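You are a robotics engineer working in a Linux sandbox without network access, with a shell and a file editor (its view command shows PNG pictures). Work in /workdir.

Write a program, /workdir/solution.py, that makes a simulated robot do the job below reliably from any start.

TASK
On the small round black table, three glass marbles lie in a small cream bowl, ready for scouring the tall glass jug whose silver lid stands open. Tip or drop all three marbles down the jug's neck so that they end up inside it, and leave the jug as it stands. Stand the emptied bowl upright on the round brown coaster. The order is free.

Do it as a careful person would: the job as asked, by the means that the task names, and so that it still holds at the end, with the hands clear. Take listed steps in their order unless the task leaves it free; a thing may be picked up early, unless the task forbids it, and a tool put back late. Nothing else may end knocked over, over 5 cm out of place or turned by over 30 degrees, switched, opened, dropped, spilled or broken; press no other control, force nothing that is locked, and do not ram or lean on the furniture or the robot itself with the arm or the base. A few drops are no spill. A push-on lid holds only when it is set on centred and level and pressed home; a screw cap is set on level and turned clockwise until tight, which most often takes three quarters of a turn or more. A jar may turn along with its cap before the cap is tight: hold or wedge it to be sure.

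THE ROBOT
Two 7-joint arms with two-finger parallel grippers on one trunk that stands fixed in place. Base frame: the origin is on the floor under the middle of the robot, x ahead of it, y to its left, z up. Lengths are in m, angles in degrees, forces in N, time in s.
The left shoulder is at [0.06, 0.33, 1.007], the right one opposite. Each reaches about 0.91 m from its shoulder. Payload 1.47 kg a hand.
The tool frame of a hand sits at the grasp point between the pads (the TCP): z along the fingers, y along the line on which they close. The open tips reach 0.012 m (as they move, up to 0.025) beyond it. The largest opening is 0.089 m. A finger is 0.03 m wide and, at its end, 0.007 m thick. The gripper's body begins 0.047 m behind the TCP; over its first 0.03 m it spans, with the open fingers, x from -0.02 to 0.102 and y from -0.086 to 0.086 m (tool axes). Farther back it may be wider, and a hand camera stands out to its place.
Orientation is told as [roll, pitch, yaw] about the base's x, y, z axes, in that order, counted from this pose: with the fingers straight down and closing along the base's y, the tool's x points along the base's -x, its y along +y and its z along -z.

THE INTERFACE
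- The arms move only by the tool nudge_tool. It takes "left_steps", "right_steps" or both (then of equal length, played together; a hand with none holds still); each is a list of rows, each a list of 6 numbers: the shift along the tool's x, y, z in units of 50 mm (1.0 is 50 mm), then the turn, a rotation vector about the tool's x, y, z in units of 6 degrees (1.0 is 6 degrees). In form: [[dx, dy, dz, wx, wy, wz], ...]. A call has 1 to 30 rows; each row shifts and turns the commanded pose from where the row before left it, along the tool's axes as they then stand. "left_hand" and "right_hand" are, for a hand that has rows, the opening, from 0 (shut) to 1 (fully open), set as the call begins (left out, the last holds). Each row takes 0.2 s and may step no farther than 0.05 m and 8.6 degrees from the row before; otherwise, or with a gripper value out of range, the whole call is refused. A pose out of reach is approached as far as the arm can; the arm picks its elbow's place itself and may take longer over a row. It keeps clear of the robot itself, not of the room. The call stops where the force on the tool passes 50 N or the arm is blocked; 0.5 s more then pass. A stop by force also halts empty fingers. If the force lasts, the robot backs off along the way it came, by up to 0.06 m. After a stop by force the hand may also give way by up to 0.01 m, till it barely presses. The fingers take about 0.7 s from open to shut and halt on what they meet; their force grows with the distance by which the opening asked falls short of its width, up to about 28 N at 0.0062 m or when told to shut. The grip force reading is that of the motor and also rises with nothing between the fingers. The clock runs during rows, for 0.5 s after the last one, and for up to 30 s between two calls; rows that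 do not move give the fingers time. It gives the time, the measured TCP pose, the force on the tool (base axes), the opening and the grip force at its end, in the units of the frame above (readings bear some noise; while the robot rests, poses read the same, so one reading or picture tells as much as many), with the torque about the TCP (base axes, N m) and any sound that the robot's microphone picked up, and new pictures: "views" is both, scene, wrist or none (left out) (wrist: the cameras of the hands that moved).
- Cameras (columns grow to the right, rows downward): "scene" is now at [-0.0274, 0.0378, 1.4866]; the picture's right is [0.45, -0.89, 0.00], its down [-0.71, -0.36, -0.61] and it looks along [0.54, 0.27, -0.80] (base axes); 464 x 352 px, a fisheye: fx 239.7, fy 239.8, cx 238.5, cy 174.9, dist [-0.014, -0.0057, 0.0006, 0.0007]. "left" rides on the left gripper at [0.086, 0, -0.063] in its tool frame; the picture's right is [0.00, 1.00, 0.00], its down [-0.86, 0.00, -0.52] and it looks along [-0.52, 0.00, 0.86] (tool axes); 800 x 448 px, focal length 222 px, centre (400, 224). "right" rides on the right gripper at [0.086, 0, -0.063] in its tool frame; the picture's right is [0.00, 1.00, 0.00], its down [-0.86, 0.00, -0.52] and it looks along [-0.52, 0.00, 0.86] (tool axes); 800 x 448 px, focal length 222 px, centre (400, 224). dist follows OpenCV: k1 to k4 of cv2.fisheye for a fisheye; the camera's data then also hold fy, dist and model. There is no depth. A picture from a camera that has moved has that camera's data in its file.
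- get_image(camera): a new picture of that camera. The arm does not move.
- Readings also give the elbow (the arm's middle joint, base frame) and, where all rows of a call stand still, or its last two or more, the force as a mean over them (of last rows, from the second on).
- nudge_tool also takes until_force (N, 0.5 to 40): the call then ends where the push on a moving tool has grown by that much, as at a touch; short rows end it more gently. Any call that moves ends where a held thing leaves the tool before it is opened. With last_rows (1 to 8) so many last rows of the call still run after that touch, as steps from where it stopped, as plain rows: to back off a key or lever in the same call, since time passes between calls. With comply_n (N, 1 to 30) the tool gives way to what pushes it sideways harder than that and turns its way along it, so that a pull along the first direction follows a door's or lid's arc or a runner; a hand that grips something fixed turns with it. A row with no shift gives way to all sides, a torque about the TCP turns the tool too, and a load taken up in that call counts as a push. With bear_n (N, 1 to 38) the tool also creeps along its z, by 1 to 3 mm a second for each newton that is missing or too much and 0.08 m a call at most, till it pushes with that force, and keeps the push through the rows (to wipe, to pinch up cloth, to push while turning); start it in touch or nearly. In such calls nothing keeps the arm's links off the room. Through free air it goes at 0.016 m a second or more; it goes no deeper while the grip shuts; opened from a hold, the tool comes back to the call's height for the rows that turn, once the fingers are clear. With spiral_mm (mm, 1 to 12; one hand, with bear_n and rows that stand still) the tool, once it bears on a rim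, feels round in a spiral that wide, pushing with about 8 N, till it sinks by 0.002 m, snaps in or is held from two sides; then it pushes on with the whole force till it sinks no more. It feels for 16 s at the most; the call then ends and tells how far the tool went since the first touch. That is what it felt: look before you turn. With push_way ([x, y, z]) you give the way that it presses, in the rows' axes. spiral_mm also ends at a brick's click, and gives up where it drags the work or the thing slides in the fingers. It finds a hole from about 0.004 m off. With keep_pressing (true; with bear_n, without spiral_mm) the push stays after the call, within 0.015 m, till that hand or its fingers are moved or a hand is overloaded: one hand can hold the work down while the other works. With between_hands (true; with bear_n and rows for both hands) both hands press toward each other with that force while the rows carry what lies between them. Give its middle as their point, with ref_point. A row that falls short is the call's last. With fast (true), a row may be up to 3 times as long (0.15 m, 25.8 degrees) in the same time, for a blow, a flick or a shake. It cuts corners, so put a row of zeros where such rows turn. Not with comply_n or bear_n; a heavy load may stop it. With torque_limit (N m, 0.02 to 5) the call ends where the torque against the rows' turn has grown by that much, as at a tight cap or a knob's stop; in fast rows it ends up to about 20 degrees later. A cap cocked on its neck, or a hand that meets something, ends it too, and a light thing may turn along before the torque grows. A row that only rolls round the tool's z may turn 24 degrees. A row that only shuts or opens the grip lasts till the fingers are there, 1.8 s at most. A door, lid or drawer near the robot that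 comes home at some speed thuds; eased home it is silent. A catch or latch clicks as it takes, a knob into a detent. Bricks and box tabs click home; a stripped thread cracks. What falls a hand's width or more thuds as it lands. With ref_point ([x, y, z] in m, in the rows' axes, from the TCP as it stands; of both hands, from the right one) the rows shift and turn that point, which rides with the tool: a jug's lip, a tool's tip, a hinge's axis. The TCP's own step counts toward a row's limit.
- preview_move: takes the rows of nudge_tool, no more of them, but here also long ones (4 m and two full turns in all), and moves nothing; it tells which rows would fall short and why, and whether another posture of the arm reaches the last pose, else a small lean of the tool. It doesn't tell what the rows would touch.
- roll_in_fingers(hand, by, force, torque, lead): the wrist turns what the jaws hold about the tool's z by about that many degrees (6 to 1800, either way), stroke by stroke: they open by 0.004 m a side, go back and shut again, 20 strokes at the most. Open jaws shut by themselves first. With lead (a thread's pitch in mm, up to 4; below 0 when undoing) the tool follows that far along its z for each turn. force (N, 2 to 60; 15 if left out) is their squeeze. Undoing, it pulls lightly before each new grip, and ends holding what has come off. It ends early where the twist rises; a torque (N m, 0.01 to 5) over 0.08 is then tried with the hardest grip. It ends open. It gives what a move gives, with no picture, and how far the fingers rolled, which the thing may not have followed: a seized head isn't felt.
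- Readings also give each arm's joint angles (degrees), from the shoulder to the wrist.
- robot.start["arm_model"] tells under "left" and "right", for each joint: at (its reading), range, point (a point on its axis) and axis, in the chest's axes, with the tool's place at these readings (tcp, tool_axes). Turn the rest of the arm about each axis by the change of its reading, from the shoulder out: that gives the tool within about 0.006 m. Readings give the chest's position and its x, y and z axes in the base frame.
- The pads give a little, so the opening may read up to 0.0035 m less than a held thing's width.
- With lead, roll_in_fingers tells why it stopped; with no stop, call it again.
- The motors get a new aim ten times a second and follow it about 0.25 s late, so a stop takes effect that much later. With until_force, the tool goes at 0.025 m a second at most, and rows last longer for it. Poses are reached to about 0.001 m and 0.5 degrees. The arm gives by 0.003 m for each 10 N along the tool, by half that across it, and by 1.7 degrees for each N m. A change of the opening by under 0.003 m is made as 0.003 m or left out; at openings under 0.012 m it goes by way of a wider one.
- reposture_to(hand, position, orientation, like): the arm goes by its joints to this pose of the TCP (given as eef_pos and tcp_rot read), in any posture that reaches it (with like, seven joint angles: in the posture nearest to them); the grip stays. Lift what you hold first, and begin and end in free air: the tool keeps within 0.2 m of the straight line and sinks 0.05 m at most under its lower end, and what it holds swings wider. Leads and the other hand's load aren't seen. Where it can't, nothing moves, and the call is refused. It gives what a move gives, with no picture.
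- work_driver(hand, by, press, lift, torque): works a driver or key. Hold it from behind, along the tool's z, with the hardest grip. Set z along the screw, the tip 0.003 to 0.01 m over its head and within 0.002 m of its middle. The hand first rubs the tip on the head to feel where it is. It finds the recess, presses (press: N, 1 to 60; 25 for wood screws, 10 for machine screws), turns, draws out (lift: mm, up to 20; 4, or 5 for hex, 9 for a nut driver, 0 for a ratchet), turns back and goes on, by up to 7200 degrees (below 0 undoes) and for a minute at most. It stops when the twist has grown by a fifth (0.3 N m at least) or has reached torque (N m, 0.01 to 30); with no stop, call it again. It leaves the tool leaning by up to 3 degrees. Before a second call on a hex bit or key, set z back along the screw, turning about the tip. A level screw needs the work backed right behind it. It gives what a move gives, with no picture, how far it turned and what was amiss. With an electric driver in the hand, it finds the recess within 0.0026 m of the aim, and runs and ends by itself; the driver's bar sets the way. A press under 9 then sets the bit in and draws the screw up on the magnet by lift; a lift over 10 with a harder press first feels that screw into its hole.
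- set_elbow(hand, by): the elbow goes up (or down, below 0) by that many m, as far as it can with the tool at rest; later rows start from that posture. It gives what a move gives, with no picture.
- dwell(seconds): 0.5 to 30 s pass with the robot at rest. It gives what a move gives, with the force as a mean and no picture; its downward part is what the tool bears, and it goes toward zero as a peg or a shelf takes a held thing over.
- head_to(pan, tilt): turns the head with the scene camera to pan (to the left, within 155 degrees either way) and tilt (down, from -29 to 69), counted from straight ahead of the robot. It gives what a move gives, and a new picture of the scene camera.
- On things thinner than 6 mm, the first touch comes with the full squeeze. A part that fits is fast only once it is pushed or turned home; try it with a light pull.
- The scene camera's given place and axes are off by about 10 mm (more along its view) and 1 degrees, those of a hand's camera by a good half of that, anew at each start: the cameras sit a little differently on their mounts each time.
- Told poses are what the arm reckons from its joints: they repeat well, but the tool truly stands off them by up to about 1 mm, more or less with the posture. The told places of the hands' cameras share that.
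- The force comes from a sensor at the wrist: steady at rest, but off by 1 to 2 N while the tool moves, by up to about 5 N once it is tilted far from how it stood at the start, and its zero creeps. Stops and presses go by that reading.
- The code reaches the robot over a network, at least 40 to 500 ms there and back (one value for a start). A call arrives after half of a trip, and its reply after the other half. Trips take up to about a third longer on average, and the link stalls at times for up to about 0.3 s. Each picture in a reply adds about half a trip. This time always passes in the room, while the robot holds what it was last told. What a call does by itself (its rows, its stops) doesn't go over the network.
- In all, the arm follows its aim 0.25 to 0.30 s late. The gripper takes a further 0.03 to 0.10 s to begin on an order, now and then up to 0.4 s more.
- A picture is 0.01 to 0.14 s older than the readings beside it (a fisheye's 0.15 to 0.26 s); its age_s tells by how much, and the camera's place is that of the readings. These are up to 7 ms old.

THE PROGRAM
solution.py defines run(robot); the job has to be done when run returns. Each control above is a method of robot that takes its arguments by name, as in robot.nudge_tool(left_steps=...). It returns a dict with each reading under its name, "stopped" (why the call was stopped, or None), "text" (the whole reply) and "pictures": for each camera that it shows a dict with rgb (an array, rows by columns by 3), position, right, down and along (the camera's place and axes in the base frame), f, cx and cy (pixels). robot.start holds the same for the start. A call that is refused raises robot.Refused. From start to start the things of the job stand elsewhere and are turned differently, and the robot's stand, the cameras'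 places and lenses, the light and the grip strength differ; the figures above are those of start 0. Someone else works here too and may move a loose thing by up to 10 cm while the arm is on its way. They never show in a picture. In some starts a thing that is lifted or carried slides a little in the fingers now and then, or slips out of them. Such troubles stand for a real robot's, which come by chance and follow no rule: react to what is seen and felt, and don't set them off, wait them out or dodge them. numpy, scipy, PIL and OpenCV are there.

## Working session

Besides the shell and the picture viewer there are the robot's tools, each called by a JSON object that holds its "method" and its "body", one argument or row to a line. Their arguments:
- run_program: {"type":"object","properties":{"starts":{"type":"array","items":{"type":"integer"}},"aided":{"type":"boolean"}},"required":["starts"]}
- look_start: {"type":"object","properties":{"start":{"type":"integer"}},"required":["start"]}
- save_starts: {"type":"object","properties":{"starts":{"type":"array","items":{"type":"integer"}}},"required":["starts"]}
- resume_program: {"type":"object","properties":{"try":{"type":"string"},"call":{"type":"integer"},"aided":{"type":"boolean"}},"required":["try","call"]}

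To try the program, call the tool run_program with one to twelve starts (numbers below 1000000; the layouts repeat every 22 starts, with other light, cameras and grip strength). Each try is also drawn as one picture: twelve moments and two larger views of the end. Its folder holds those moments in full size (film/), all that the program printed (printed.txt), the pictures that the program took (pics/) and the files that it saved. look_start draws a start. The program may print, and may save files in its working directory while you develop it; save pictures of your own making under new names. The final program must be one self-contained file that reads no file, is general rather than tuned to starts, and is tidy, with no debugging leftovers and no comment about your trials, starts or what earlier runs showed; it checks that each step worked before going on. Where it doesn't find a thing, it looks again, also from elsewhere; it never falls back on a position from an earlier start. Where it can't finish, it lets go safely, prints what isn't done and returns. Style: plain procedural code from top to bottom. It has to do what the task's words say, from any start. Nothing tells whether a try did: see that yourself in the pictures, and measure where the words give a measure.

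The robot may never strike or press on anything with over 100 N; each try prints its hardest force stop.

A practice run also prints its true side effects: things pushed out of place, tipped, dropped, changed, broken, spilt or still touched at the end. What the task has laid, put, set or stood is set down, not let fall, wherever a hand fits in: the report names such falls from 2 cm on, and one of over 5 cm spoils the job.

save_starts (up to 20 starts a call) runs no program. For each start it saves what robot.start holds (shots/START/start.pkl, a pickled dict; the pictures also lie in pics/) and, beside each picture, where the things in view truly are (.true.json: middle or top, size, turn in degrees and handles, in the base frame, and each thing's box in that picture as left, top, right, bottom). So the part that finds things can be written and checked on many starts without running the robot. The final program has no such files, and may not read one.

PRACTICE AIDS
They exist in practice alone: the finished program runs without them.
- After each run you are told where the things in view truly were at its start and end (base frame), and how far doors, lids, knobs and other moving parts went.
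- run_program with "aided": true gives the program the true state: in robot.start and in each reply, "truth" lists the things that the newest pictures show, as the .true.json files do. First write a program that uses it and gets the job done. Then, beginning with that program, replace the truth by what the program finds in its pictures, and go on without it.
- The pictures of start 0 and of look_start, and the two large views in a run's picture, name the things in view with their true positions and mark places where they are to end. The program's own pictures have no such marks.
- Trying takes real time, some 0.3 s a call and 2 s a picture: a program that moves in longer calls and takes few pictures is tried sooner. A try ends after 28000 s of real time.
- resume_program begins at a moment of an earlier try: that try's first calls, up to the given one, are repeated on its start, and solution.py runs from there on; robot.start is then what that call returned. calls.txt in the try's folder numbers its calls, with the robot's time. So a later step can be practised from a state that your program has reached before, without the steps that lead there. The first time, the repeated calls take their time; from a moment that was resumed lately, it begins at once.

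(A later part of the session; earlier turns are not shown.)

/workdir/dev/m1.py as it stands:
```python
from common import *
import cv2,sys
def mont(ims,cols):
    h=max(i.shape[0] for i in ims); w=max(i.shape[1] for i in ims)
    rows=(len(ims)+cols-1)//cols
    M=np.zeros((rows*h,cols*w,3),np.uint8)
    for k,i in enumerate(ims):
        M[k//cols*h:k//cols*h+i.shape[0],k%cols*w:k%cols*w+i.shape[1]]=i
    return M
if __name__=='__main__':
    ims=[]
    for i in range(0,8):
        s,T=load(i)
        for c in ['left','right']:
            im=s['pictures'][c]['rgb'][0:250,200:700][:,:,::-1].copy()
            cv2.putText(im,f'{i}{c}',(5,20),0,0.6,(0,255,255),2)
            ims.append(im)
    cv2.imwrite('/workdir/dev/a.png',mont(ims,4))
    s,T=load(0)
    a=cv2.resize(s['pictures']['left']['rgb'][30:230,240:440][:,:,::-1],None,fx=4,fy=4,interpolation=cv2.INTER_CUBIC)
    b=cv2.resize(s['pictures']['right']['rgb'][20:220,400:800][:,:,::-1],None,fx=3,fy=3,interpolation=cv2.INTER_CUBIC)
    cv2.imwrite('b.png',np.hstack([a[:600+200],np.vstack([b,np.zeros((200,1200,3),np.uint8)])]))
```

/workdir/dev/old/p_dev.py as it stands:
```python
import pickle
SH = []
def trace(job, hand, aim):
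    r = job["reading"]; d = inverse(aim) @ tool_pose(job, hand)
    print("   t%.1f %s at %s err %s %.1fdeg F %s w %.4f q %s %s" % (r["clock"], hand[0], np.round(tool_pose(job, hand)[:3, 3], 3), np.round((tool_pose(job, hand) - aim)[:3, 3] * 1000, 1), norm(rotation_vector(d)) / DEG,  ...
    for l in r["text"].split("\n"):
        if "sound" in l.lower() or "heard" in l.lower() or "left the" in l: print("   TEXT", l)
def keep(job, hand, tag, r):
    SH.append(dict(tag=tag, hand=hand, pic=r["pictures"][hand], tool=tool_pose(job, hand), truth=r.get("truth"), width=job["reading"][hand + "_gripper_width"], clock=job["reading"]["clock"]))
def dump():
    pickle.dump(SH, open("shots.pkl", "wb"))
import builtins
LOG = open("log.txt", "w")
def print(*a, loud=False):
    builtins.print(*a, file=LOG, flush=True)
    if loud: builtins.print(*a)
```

```bash
cd /workdir/dev && cat p_see.py p_survey.py p_dev.py p_fault.py
```

```text
# ---------------------------------------------------------------- seeing

def make_view(picture, hand, tool):
    told = shift(picture["position"])
    told[:3, :3] = np.column_stack([picture["right"], picture["down"], picture["along"]])
    image = cv2.GaussianBlur(picture["rgb"].astype(np.float32), (0, 0), 0.6)
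    image /= cv2.GaussianBlur(image.mean(-1), (0, 0), 20)[..., None] + 40
    return {"hand": hand, "tool": tool, "told": told, "focal": picture["f"], "image": image,
            "centre": np.array([picture["cx"], picture["cy"]]) - 0.5}


def camera_pose(job, view):
    """The told pose of the camera, corrected by what is known of how it sits on its mount."""
    mount = job["mounts"][view["hand"]]
    return view["told"] @ shift(mount[:3]) @ turn(mount[3:])


def project(job, view, points):
    """Pixels of the points, and the pixels that a metre spans at each."""
    local = apply(inverse(camera_pose(job, view)), points)
    scale = view["focal"] / np.maximum(local[..., 2:], 1e-3)
    return local[..., :2] * scale + view["centre"], scale


def sample(view, pixels):
    """Colours at rows of pixels; not a number where the picture doesn't show them."""
    grid = np.clip(pixels, -10, 10000).astype(np.float32)
    return cv2.remap(view["image"], grid, None, cv2.INTER_LINEAR, borderValue=(np.nan,) * 3)


def hide(job, view, points):
    """Blank the part of the picture that the hull of the points covers."""
    hull = cv2.convexHull(np.clip(project(job, view, points)[0], -9999, 9999).astype(np.int32))
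    cv2.fillConvexPoly(view["image"], hull, (np.nan,) * 3)


def hide_fingers(job, view, width):
    for side in (1, -1):
        for part in zip(FINGER_OUTLINE, FINGER_OUTLINE[1:]):
            corners = [[x, side * (width / 2 + y), z - 1.6 * width ** 2]
                       for thickness, z in part for x in (-0.016, 0.016) for y in (-0.001, thickness)]
            hide(job, view, apply(view["tool"], np.array(corners)))


def circle(radius, count=48):
    return radius * heading(np.arange(count) * 2 * np.pi / count)


def outline_score(job, view, outlines, gauge, width):
    """How plainly the view shows each outline: the gauge, on average, of the step in colour across it."""
    pixels, scale = project(job, view, outlines)
    along = np.gradient(pixels, axis=1)
    outward = along[..., ::-1] * [-1, 1] * np.maximum(width * scale, 1) / (norm(along)[..., None] + 1e-9)
    values = gauge(sample(view, pixels - outward) - sample(view, pixels + outward))
    return np.nansum(values, 1) / np.maximum(np.isfinite(values).sum(1), 0.7 * values.shape[1])


def paler(step):
    return np.tanh(2 * step.mean(-1))


def darker(step):
    return paler(-step)


def browner(step):
    return np.tanh(4 * (step[..., 0] - step[..., 1]))


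def any_edge(step):
    return np.tanh(1.2 * norm(step))


def peak(score, centre, reach, step, width):
    """Where the score is highest near the centre, and how high: the best of a grid, sharpened by ever closer draws."""
    axes = [np.arange(-int(far / fine), int(far / fine) + 1) * fine for far, fine in zip(reach, step)]
    grid = centre + np.stack(np.meshgrid(*axes), -1).reshape(-1, len(axes))
    values = np.concatenate([score(part, width) for part in np.array_split(grid, len(grid) // 2000 + 1)])
    random, tops = np.random.default_rng(0), []
    while len(tops) < 3 and len(grid):
        top, spread = grid[np.argmax(values)], np.diag(step) ** 2
        others = np.max(abs(grid - top) / step, 1) > 2.5
        grid, values = grid[others], values[others]
        for stage in range(12):
            draws = random.multivariate_normal(top, spread, 3 ** len(top) + 100)
            good = draws[np.argsort(-score(draws, width * 0.8 ** stage))[:len(draws) // 8]]
            top, spread = good.mean(0), (good - top).T @ (good - top) / len(good)
        tops.append(top)
    values = score(np.array(tops), width / 3)
    return tops[np.argmax(values)], values.max()


def thing_score(job, view, name, centres, width):
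    """How plainly the view shows a thing that stands with the middle of its top at each of the centres."""
    centres = centres[:, None]
    if name == "table":
        return outline_score(job, view, centres + circle(TABLE_RADIUS), darker, width)
    if name == "bowl":
        return outline_score(job, view, centres + circle(BOWL_RADIUS), paler, width)
    if name == "coaster":
        return outline_score(job, view, centres + circle(COASTER_RADIUS), browner, width)
    foot = centres + circle(JUG_RADIUS) + (0.015 - JUG_HEIGHT) * Z
    return (outline_score(job, view, centres + circle(MOUTH_RADIUS), any_edge, width)
            + outline_score(job, view, centres + circle(COLLAR_RADIUS), any_edge, width)
            + outline_score(job, view, foot, paler, max(width, 0.006))) / 3


def locate(job, views, name, centre, reach, rise=0.0):
    """The place and the score of the thing, within reach of the centre and within rise of its height."""
    def score(centres, width):
        return np.mean([thing_score(job, view, name, centres, width) for view in views], 0)

    return peak(score, centre, [reach, reach, rise], [0.004, 0.004, np.clip(rise, 1e-5, 0.005)], 0.003)


def sighting(job, view, name, place):
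    """The told pose of the camera, the thing and its place in the camera's own frame."""
    return view["told"], name, apply(inverse(camera_pose(job, view)), place[None])[0]


def calibrate(job, hand, sightings):
    """Fit the camera's seat, the table's height and the things' places to the sightings; tell which of them agree."""
    told, names, seen = (np.array(column) for column in zip(*sightings))
    index = [list(TOPS).index(name) for name in names]
    near = (names == "bowl") & (seen[:, 2] < 0.25)

    def places(guess):
        return np.column_stack([guess[7:].reshape(-1, 2), guess[6] + list(TOPS.values())])

    def misses(guess):
        local = apply(inverse(told @ shift(guess[:3]) @ turn(guess[3:6])), places(guess)[index, None])[:, 0]
        across = (local[:, :2] * seen[:, 2:] / local[:, 2:] - seen[:, :2]) / 0.001
        return np.column_stack([across, near * (local[:, 2] - seen[:, 2]) / 0.0012])

    def residuals(guess, softness):
        miss = misses(guess)
        miss /= (1 + norm(miss)[:, None] ** 2) ** softness
        return np.r_[miss.ravel(), guess[:3] / 0.008, guess[3:6] / 0.01, (guess[6] - job["table"]) / 0.05]

    guess = np.concatenate([job["mounts"][hand], [job["table"]]] + [job[name][:2] for name in TOPS])
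    for softness in (0.25, 0.42):
        guess = least_squares(residuals, guess, x_scale=0.01, args=(softness,)).x
    job["mounts"][hand], job["table"] = guess[:6], guess[6]
    job.update(zip(TOPS, places(guess)))
    print('   misses', names.tolist(), norm(misses(guess)).round(1)) #DEV
    return norm(misses(guess)) < 4


def locate_lid(job, views):
    """The azimuth at which the open lid stands from the jug's axis, and by how far it beats the other azimuths."""
    angles = np.arange(240) * 1.5 * DEG
    jugs, scores = shift(job["mouth"]) @ turn(Z, angles), 0
    for out, up, radius, weight in LID_RINGS:
        rings = apply(jugs @ shift([out, 0, up]) @ turn(Y, 100 * DEG), circle(radius))
        scores = scores + weight * sum(outline_score(job, view, rings, any_edge, 0.001) for view in views)
    angle = angles[np.argmax(scores)]
    return angle, (scores.max() - scores[abs(wrap(angles - angle)) > 20 * DEG].max()) / (scores.std() + 1e-9)


def slid(hold, slides):
    """The hold after slides of the bowl in the fingers: shifts along the tool's axes, turns about its y and x."""
    return hold @ inverse(shift(slides[..., :3]) @ turn(Y, slides[..., 3]) @ turn(X, slides[..., 4]))


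def locate_slide(job, view, hold, last):
    """How the bowl has slid from the hold, and the score. Its wall stays flat between the pads."""
    def score(slides, width):
        bowls = view["tool"] @ inverse(slid(hold, slides))
        edge = outline_score(job, view, apply(bowls, circle(BOWL_RADIUS, 72)[8:-7]), any_edge, width)
        wall = outline_score(job, view, apply(bowls, circle(0.84 * BOWL_RADIUS, 72)[16:-15]), any_edge, width)
        return edge - 0.4 * wall - norm(slides * [0, 100, 0, 0, 6]) ** 2 - norm((slides - last) * [3, 0, 3, 0.17, 0])

    return peak(score, last, [0.02, 0, 0.02, 22 * DEG, 0], [0.002, 0.001, 0.002, 3 * DEG, 1 * DEG], 0.002)


def marble_score(job, view, bowl):
    """How plainly the view shows a marble in the bowl."""
    across = np.arange(-0.022, 0.023, 0.001)
    spots = np.array([[x, y, -0.025] for x in across for y in across if np.hypot(x, y) < 0.022])
    centres = apply(bowl, spots)
    sight = centres.mean(0) - camera_pose(job, view)[:3, 3]
    outline = circle(MARBLE_RADIUS, 32) @ np.linalg.svd(sight[None])[2][::-1]
    return outline_score(job, view, centres[:, None] + outline, any_edge, 0.001).max()


def stitch_bottom(job, views, spots):
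    """The jug's bottom at a grid of spots, pieced together from what the views show of it through the neck."""
    total, count = 0, 0
    for view in views:
        rays = camera_pose(job, view)[:3, 3] - spots
        at_neck = spots + rays * (job["mouth"][2] - NECK_DEPTH - spots[..., 2:]) / rays[..., 2:]
        seen = norm((at_neck - job["mouth"])[..., :2]) < NECK_RADIUS
        colours = np.log(sample(view, project(job, view, spots)[0]) + 0.01)
        total, count = total + np.where(seen[..., None], colours - np.median(colours[seen], 0), 0), count + seen[..., None]
    return {"image": np.where(count > 0, total / np.maximum(count, 1), np.nan).astype(np.float32)}


def count_marbles(job, views):
    """How many round spots of another colour the views show on the jug's bottom."""
    pitch = 0.002
    cells = np.stack(np.meshgrid(np.arange(67), np.arange(67)), -1)
    spots = job["mouth"] + np.dstack([(cells - 33) * pitch, np.full((67, 67), JUG_BOTTOM + MARBLE_RADIUS - JUG_HEIGHT)])
    bottom = stitch_bottom(job, views, spots)
    cells, ring = cells.reshape(-1, 1, 2), circle(MARBLE_RADIUS / pitch, 24)[:, :2]
    step = sample(bottom, cells + 0.7 * ring) - sample(bottom, cells + 1.3 * ring)
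    edges = np.tanh((norm(step - 0.7 * step.mean(-1, keepdims=True)) / 0.06) ** 3)
    scores, count = np.nansum(edges, 1) / np.maximum(np.isfinite(edges).sum(1), 14), 0
    out = [] #DEV
    while scores.max() > LEAST_SCORE["marble in jug"]:
        out.append(scores.max()) #DEV
        scores[norm(cells - cells[np.argmax(scores)])[:, 0] * pitch < 1.7 * MARBLE_RADIUS] = 0
        count += 1
    print("  marbles", np.round(out, 2), "%.2f" % scores.max()) #DEV
    return count


def viewpoints(job, hand, target, count):
    """Reachable, widely different poses (with postures) from which the hand's camera sees the target from above."""
    plans = branch({"cost": np.zeros(1)}, yaw=np.arange(18) * 20 * DEG, pitch=np.array([0, 20, 40]) * DEG,
                   roll=np.array([-28, 0, 28]) * DEG)
    poses = turn(Z, plans["yaw"]) @ turn(X, plans["roll"]) @ turn(Y, plans["pitch"]) @ FINGERS_DOWN
    sight = poses[:, :3, :3] @ CAMERA_SIGHT
    poses[:, :3, 3] = target + 0.25 * sight / sight[:, 2:] - poses[:, :3, :3] @ CAMERA_PLACE
    poses[:, 2, 3] = job["table"] + SAFE_HEIGHT
    postures = natural_posture(job["arms"][hand], poses)
    strain = try_ways(job, hand, postures, poses[None])[0]
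    usable = np.flatnonzero(strain <= min(max(0.5, np.sort(strain)[12]), 99))
    chosen = [np.argmin(strain)]
    while len(chosen) < min(count, len(usable)):
        apart = poses[usable, None, :3] - poses[chosen, :3]
        chosen.append(usable[np.argmax(np.min(norm(apart[..., 0]) + 3 * norm(apart[..., 2]), 1))])
    return sorted(zip(poses[chosen], postures[chosen]), key=lambda choice: choice[1][6])


import pickle, sys
SH = []
def trace(job, hand, aim):
    r = job["reading"]; d = inverse(aim) @ tool_pose(job, hand)
    print("   t%.1f %s at %s err %s %.1fdeg F %s w %.4f q %s %s" % (r["clock"], hand[0], np.round(tool_pose(job, hand)[:3, 3], 3), np.round((tool_pose(job, hand) - aim)[:3, 3] * 1000, 1), norm(rotation_vector(d)) / DEG, r[hand + "_contact_force"], r[hand + "_gripper_width"], np.round(joints(job, hand) / DEG).astype(int).tolist(), r["stopped"] or ""))
    for l in r["text"].split("\n"):
        if "sound" in l.lower() or "heard" in l.lower() or "left the" in l: print("   TEXT", l)
def keep(job, hand, tag, r):
    SH.append(dict(tag=tag, hand=hand, pic=r["pictures"][hand], tool=tool_pose(job, hand), truth=r.get("truth"), width=job["reading"][hand + "_gripper_width"], clock=job["reading"]["clock"]))
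def dump():
    pickle.dump(SH, open("shots.pkl", "wb"))
import builtins
LOG = open("log.txt", "w")
def print(*a, loud=False):
    builtins.print(*a, file=LOG, flush=True)
    if loud: builtins.print(*a)
FAULTS = {(0.41, 0.22, 1.07, 0.44, -0.15, 1.07): 'mouth', (0.36, 0.16, 1.14, 0.41, -0.21, 1.09): 'coaster', (0.37, 0.13, 1.15, 0.34, -0.2, 1.17): 'bowl_high', (0.38, 0.11, 1.1, 0.39, -0.25, 1.1): 'bowl_pre', (0.39, 0.25, 1.16, 0.39, -0.07, 1.15): 'bowl_late', (0.38, 0.1, 1.11, 0.44, -0.27, 1.08): 'drop', (0.38, 0.09, 1.13, 0.36, -0.16, 1.09): 'giveup', (0.36, 0.16, 1.15, 0.38, -0.09, 1.07): 'coaster_late', (0.37, 0.14, 1.14, 0.35, -0.17, 1.15): 'pretilt', (0.32, 0.02, 1.17, 0.39, -0.26, 1.09): 'drop_end', (0.38, 0.11, 1.15, 0.35, -0.17, 1.15): 'coaster_half', (0.33, 0.21, 1.16, 0.36, -0.16, 1.1): 'mouth_tilt'}
def fault(job, where):
    s = job["robot"].start; here = np.r_[s["left_eef_pos"], s["right_eef_pos"]]
    key = min(FAULTS, key=lambda k: norm(here - k)); f = FAULTS[key]; hand = job["hand"]
    if norm(here - key) > 0.015: return
    def inward(name, d): 
        u = (job["middle"] - job[name]) * [1, 1, 0]; job[name] = job[name] + d * u / norm(u)
    if (f, where) == ("giveup", "coaster"): raise Setback("INJECTED")
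    if (f, where) == ("pretilt", "plan"): job["tilts"] = [36]
    if job.get("faulted"): return
    if (f, where) in (("mouth", "pour"), ("mouth_tilt", "tilt")): job["mouth"] = job["mouth"] - (0.06 if f == "mouth" else 0.03) * heading(job["lid"] + 0.5)
    elif (f, where) == ("coaster", "coaster"): inward("coaster", 0.06)
    elif (f, where) in (("bowl_high", "high"), ("bowl_pre", "pre")): inward("bowl", 0.04)
    elif (f, where) == ("bowl_late", "late"): inward("bowl", 0.025)
    elif (f, where) == ("coaster_late", "lower"): inward("coaster", 0.08); job["fake"] = 1
    elif (f, where) == ("coaster_half", "lower"): inward("coaster", 0.035)
    elif (f, where) in (("drop", "lifted"), ("drop_end", "lower")): set_fingers(job, hand, 0.3); follow(job, hand, [shift(0.02 * Z) @ tool_pose(job, hand)]); set_fingers(job, hand, 0)
    else: return
    job["faulted"] = 1; print("FAULT", f, loud=True)
```

```bash
cd /workdir && ls runs/011 && ls runs/011/* | head -40; cat dev/lg.py
```

```text
import sys,re,glob,numpy as np
for d in sorted(glob.glob(f'/workdir/runs/{sys.argv[1]}_start*'),key=lambda s:int(s.split('start')[1])):
    L=open(d+'/log.txt').read()
    holds=re.findall(r'hold (\S+) \[(.*?)\] \[(.*?)\] marble (\S+)',L)
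    hs=' '.join('%d,%d/%d'%(round(float(a.split()[0])),round(float(a.split()[2])),round(float(b.split()[0]))) for _,a,b,_ in holds)
    sp=' '.join('%s%s:%.0f'%(n[0],s[1:],np.linalg.norm(np.array(e.split(),float))) for n,s,e in re.findall(r'spot (\w+) \d+ (\S+) \[.*?\] \[(.*?)\]',L))
    err=max(np.linalg.norm(np.array(e.split(),float)) for e,rest in re.findall(r'err \[(.*?)\](.*)',L) if 'stopped' not in rest)
    print(d.split('start')[1],re.findall(r'refit (\w)',L),'cost',[round(float(c),1) for c in re.findall(r'float64\((.*?)\)',L)],'near',re.findall(r'near bowl (\S+)',L),'hold',min(h[0] for h in holds),hs,'| m',' '.join(h[3][1:] for h in holds),'|',sp,'| touch',re.findall(r'touch (\S+)',L),'err %.1f'%err,'lid',re.findall(r'lid \d+ (\S+)',L),re.findall(r'(marbles \[.*|Setback.*|Not done.*)',L))ls: cannot access 'runs/011': No such file or directory
```

```bash
cd /workdir && ls runs | tail -15; ls runs/011_start1; grep -v '^   t' runs/011_start1/log.txt | cut -c1-200 | head -90
```

```text
010_start120
010_start121
010_start122
011_start0
011_start1
011_start10
011_start11
011_start2
011_start3
011_start4
011_start5
011_start6
011_start7
011_start8
011_start9
calls.txt
film
film.png
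log.txt
pics
printed.txt
shots.pkl
solution.py
  table [0.407 0.065 0.575] 0.43
  table [0.43  0.048 0.582] 0.30
   bowl [0.97, 0.92, 0.59, 0.87, 0.98]
   coaster [0.89, 0.89, 0.89, 0.91, 0.9]
   misses ['bowl', 'bowl', 'bowl', 'bowl', 'bowl', 'coaster', 'coaster', 'coaster', 'coaster', 'coaster'] [0.3 1.2 0.1 0.7 0.3 0.2 0.1 0.3 0.5 0.1]
   mouth [0.54, 0.64, 0.6, 0.73, 0.66]
   misses ['bowl', 'bowl', 'bowl', 'bowl', 'bowl', 'coaster', 'coaster', 'coaster', 'coaster', 'coaster', 'mouth', 'mouth', 'mouth', 'mouth', 'mouth'] [0.3 1.2 0.1 0.7 0.4 0.2 0.2 0.3 0.5 0.1 0.3 0.4 
   bowl [0.97, 0.92, 0.59, 0.87, 0.98]
   coaster [0.89, 0.89, 0.89, 0.91, 0.9]
   mouth [0.55, 0.64, 0.6, 0.75, 0.68]
   misses ['bowl', 'bowl', 'bowl', 'bowl', 'bowl', 'coaster', 'coaster', 'coaster', 'coaster', 'coaster', 'mouth', 'mouth', 'mouth', 'mouth', 'mouth'] [0.1 0.7 0.  1.3 0.1 0.2 0.3 0.5 0.6 0.1 2.2 0.5 
   bowl [0.97, 0.92, 0.59, 0.87, 0.98]
   coaster [0.89, 0.89, 0.89, 0.91, 0.9]
   mouth [0.55, 0.64, 0.6, 0.76, 0.65]
   misses ['bowl', 'bowl', 'bowl', 'bowl', 'bowl', 'coaster', 'coaster', 'coaster', 'coaster', 'coaster', 'mouth', 'mouth', 'mouth', 'mouth', 'mouth'] [0.2 0.7 0.1 1.2 0.2 0.3 0.2 0.5 0.6 0.1 2.4 0.3 
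survey left table 0.5586 ('bowl', [0.3876, -0.0426, 0.5981]) ('coaster', [0.5248, 0.0534, 0.5636]) ('mouth', [0.3519, 0.1416, 0.8601]) lid 212 2.2 mount [-3.9  7.6  1.7 -5.3 -0.8 -0.9]
costs left {'left': np.float64(0.5442115691003773), 'right': np.float64(1.353643027861825)}
  spot bowl 1 0.97 [ 0.3881 -0.0444  0.5981] [ 0.6 -1.8 -0. ]
  spot mouth 1 0.75 [0.3528 0.1393 0.8601] [ 0.9 -2.3 -0. ]
  near bowl 0.95 [-0.8  1.4 -5.1]
   misses ['bowl', 'bowl', 'bowl', 'bowl', 'bowl', 'coaster', 'coaster', 'coaster', 'coaster', 'coaster', 'mouth', 'mouth', 'mouth', 'mouth', 'mouth', 'bowl'] [0.1 0.8 0.1 1.2 0.1 0.2 0.2 0.5 0.7 0.1 
refit left table 0.5563 ('bowl', [0.3875, -0.0435, 0.5958]) ('coaster', [0.5258, 0.0533, 0.5613]) ('mouth', [0.3504, 0.142, 0.8578]) mount [-3.   7.5 -0.8 -5.5 -2.3 -1.2]
  hold 0.88 [-1.2 -0.   0.5] [0.4 0.1] marble 0.72 bowl [ 0.3868 -0.0422  0.6247]
pour {'cost': 16.0, 'toward': 251.0, 'lip': -102.0, 'tilt': 0.0, 'long_way': 0.0, 'swing': 14.0, 'setting': 15.0, 'last swing': 22.0} 0.2811551534021578
  hold 0.52 [-3.3  0.3  4.8] [6.8 0.2] marble 0.60 bowl [0.3677 0.2005 0.996 ]
  spot mouth 1 0.61 [0.349  0.1422 0.8578] [-1.3  0.2 -0. ]
  hold 0.70 [-2.7 -0.5  4.1] [6.9 0.1] marble 0.69 bowl [0.3656 0.1858 0.9375]
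  spot mouth 1 0.48 [0.3496 0.1413 0.8578] [ 0.5 -0.9  0. ]
   TEXT heard: thud, thud, thud, thud
  hold 0.55 [-2.9  0.1  4.7] [6.7 0.1] marble 0.35 bowl [0.3692 0.2025 0.9315]
FAULT coaster
setting 0.0 6.83987969568032 0.005968921056496468
  hold 0.62 [-2.9  0.5  4.6] [6.7 0.2] marble 0.36 bowl [0.4659 0.0498 0.9992]
  spot mouth 1 0.25 [0.3581 0.1379 0.8579] [ 8.5 -3.4  0. ]
  spot coaster 1 0.88 [0.5259 0.0532 0.5613] [60.   3.4  0. ]
Setback: the coaster isn't seen where it was.
  hold 0.63 [-2.8  0.4  5. ] [6.7 0.3] marble 0.36 bowl [0.4659 0.0498 0.9995]
  hold 0.76 [-3.   0.1  4.7] [ 6.7 -0.1] marble 0.37 bowl [0.5199 0.0485 0.9998]
  hold 0.62 [-2.9  0.3  4.7] [6.6 0.3] marble 0.36 bowl [0.4295 0.1378 0.9992]
  hold 0.58 [-2.9  0.1  4.8] [6.7 0.3] marble 0.37 bowl [0.3593 0.032  0.9993]
  hold 0.56 [-3.5  0.1  4.6] [6.9 0.2] marble 0.38 bowl [ 0.4296 -0.0425  0.9993]
  spot mouth 5 0.21 [0.3535 0.1415 0.8579] [3.9 0.2 0. ]
Setback: the mouth wasn't found again.
  hold 0.57 [-3.4  0.   4.6] [7.1 0.2] marble 0.37 bowl [ 0.4299 -0.0423  0.9995]
  hold 0.75 [-3.1 -0.   4.7] [6.8 0.2] marble 0.37 bowl [0.52   0.0484 0.9992]
  hold 0.59 [-4.7  0.5  8.8] [ 9.7 -0.1] marble 0.32 bowl [0.4277 0.1367 0.996 ]
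  hold 0.57 [-4.2  0.2  8. ] [ 9.8 -0.3] marble 0.32 bowl [0.359  0.0317 0.9992]
  hold 0.60 [-4.7 -0.   7.5] [10.1 -0. ] marble 0.36 bowl [ 0.4308 -0.0421  0.9992]
  spot mouth 5 0.20 [0.354  0.1415 0.8578] [ 4.4  0.2 -0. ]
Setback: the mouth wasn't found again.
  hold 0.62 [-4.7 -0.1  7.5] [10.2  0. ] marble 0.37 bowl [ 0.4309 -0.0419  0.9996]
  hold 0.73 [-4.7  0.1  8. ] [ 9.9 -0.1] marble 0.36 bowl [0.5197 0.0486 0.9996]
  hold 0.59 [-4.8 -0.2  8.2] [ 9.6 -0.2] marble 0.34 bowl [0.4302 0.1376 0.9997]
  hold 0.57 [-4.5  0.   8.5] [ 9.9 -0.1] marble 0.33 bowl [0.3581 0.0326 0.9996]
  hold 0.60 [-4.4 -0.4  6.9] [10.7  0. ] marble 0.35 bowl [ 0.4308 -0.0431  1.0007]
  spot mouth 5 0.22 [0.3529 0.1404 0.8578] [ 3.3 -0.9 -0. ]
Setback: the mouth wasn't found again.
  hold 0.60 [-4.6 -0.4  6.4] [10.7  0.1] marble 0.35 bowl [ 0.431  -0.042   0.9987]
  hold 0.72 [-4.7 -0.1  7. ] [10.2 -0. ] marble 0.38 bowl [0.5189 0.0483 0.9993]
  hold 0.58 [-4.3  0.1  8.6] [11.  0.] marble 0.30 bowl [0.4285 0.1358 0.9983]
  hold 0.56 [-5.4  0.6  9.3] [11.4  0.2] marble 0.29 bowl [0.3587 0.033  0.9991]
  hold 0.61 [-5.5 -0.1  9.4] [11.6  0. ] marble 0.33 bowl [ 0.4308 -0.0418  0.9986]
  spot mouth 5 0.22 [0.3531 0.1407 0.8578] [ 3.5 -0.6 -0. ]
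Setback: the mouth wasn't found again.
  hold 0.61 [-5.5 -0.   9.3] [11.6 -0.1] marble 0.34 bowl [ 0.4307 -0.0414  0.999 ]
  hold 0.72 [-5.2  0.   9.2] [11.6 -0.3] marble 0.33 bowl [0.5199 0.0469 0.9997]
  hold 0.59 [-4.8  0.3  9.2] [10.9  0.1] marble 0.32 bowl [0.4282 0.1374 0.9992]
  hold 0.57 [-5.   0.6 10.1] [11.1  0.1] marble 0.30 bowl [0.3586 0.0333 0.9987]
  hold 0.61 [-5.2  0.2  9.9] [11.  -0.1] marble 0.34 bowl [ 0.4302 -0.042   0.9986]
  spot mouth 5 0.22 [0.3541 0.1418 0.8579] [4.5 0.5 0. ]
Setback: the mouth wasn't found again.
  hold 0.61 [-5.   0.   9.8] [11.2 -0.2] marble 0.33 bowl [ 0.4307 -0.042   0.9996]
  hold 0.71 [-4.9  0.4  9.4] [11.3 -0.3] marble 0.32 bowl [0.5199 0.0488 0.9997]
  hold 0.55 [-4.5  0.2  9.7] [10.9 -0.2] marble 0.31 bowl [0.4292 0.1371 0.9993]
  hold 0.55 [-5.4  0.3 11.4] [12.4  0.1] marble 0.29 bowl [0.3577 0.0327 0.9973]
  hold 0.63 [-6.   0.3 11.5] [12.5  0.2] marble 0.32 bowl [ 0.4293 -0.0428  0.9992]
  spot mouth 5 0.23 [0.3531 0.1408 0.8579] [ 3.6 -0.5  0. ]
Setback: the mouth wasn't found again.
  hold 0.62 [-6.   0.3 11.4] [12.6  0. ] marble 0.32 bowl [ 0.4292 -0.0424  0.9991]
  hold 0.72 [-6.   0.3 11.3] [12.6 -0.2] marble 0.30 bowl [0.5206 0.0485 1.0004]
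  hold 0.57 [-4.9 -0.1 11.6] [11.7 -0.2] marble 0.28 bowl [0.4298 0.137  0.9992]
  hold 0.55 [-5.6  0.7 11.7] [12.6  0.1] marble 0.28 bowl [0.3586 0.0326 0.9994]
  hold 0.61 [-5.9  0.5 11.4] [12.6  0. ] marble 0.32 bowl [ 0.4303 -0.0414  0.9989]
  spot mouth 5 0.23 [0.3532 0.1391 0.8578] [ 3.6 -2.2 -0. ]
Setback: the mouth wasn't found again.
setting 345.0 -17.505990908827624 0.0740284038914775
touch -0.1
Not done: the bowl isn't known to stand on the coaster.
```

```bash
cd /workdir && cat dev/v.py; cat dev/data.py; ls runs/011_start1/pics | head -60 | tr '\n' ' '
```

```text
import pickle,sys,cv2,numpy as np
from m1 import mont
SH=pickle.load(open(sys.argv[1]+'/shots.pkl','rb'))
idx=[int(x) for x in sys.argv[3:]] or range(len(SH))
ims=[]
for i in idx:
    s=SH[i]
    im=s['pic']['rgb'][:,:,::-1].copy(); cv2.putText(im,f"{i} {s['tag']}",(5,20),0,0.6,(0,255,255),2); ims.append(im)
cv2.imwrite('a.png',mont(ims,int(sys.argv[2])))
import pickle,glob,numpy as np,cv2,time,sys
from common import load
from m1 import mont
exec(open('p_head.py').read())
exec(''.join(l for l in open('p_move.py') if '#DEV' not in l or 'lidscore' in l))
exec(''.join(l for l in open('p_see.py') if '#DEV' not in l or 'lidscore' in l))
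def truth_of(ts):
    T={}
    for t in ts:
        c=np.array(t['centre'])
        if t['name']=='claret jug':
            T['lid']=t['yaw']*DEG; T['mouth']=c-0.0135*heading(T['lid']); T['mouth'][2]=0.8565
        if t['name']=='small cream bowl': T['bowl']=c+0.0185*Z; T['bowlc']=c; T['tilt']=t['tilt']
        if t['name']=='leather coaster': T['coaster']=c+0.002*Z
        if t['name']=='marble': T.setdefault('marbles',[]).append(c)
    return T
def runs(pat): return sorted(glob.glob(f'/workdir/runs/{pat}_start*'),key=lambda s:(s.split('/')[-1][:3],int(s.split('start')[1])))
def shots(d): return pickle.load(open(d+'/shots.pkl','rb'))
def new_job(): return {'mounts':{h:np.zeros(6) for h in HANDS},'table':0.555}
def crop(job,view,c,half,size=300,marks=()):
    u,sc=project(job,view,np.array([c],float)); u=u[0]; k=size/2/(half*sc[0,0])
    M=np.array([[k,0,size/2-k*u[0]],[0,k,size/2-k*u[1]]])
    im=cv2.warpAffine(np.nan_to_num(view['image']*130,nan=128).clip(0,255).astype(np.uint8)[:,:,::-1].copy(),M,(size,size),flags=cv2.INTER_CUBIC)
    for P,col in marks:
        for p in (project(job,view,P)[0]-u)*k+size/2:
            if np.all(abs(p)<5000): cv2.circle(im,tuple(np.round(p).astype(int)),1,col,-1)
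    return im
def label(im,t): cv2.putText(im,t,(3,14),0,0.45,(0,255,255),1); return im
000_left.json 000_left.png 000_right.json 000_right.png 000_scene.json 000_scene.png 003_left.json 003_left.png 004_right.json 004_right.png 009_left.json 009_left.png 012_left.json 012_left.png 014_left.json 014_left.png 017_left.json 017_left.png 019_left.json 019_left.png 022_left.json 022_left.png 024_left.json 024_left.png 032_left.json 032_left.png 036_left.json 036_left.png 038_left.json 038_left.png 044_left.json 044_left.png 047_left.json 047_left.png 050_left.json 050_left.png 052_left.json 052_left.png 055_left.json 055_left.png 057_left.json 057_left.png 060_left.json 060_left.png 062_left.json 062_left.png 065_left.json 065_left.png 067_left.json 067_left.png 070_left.json 070_left.png 072_left.json 072_left.png 075_left.json 075_left.png 077_left.json 077_left.png 080_left.json 080_left.png 
```

```bash
cd /workdir/dev && python v.py ../runs/011_start1 2 13 14 15 16 17 18
```

```text
(no output)
```

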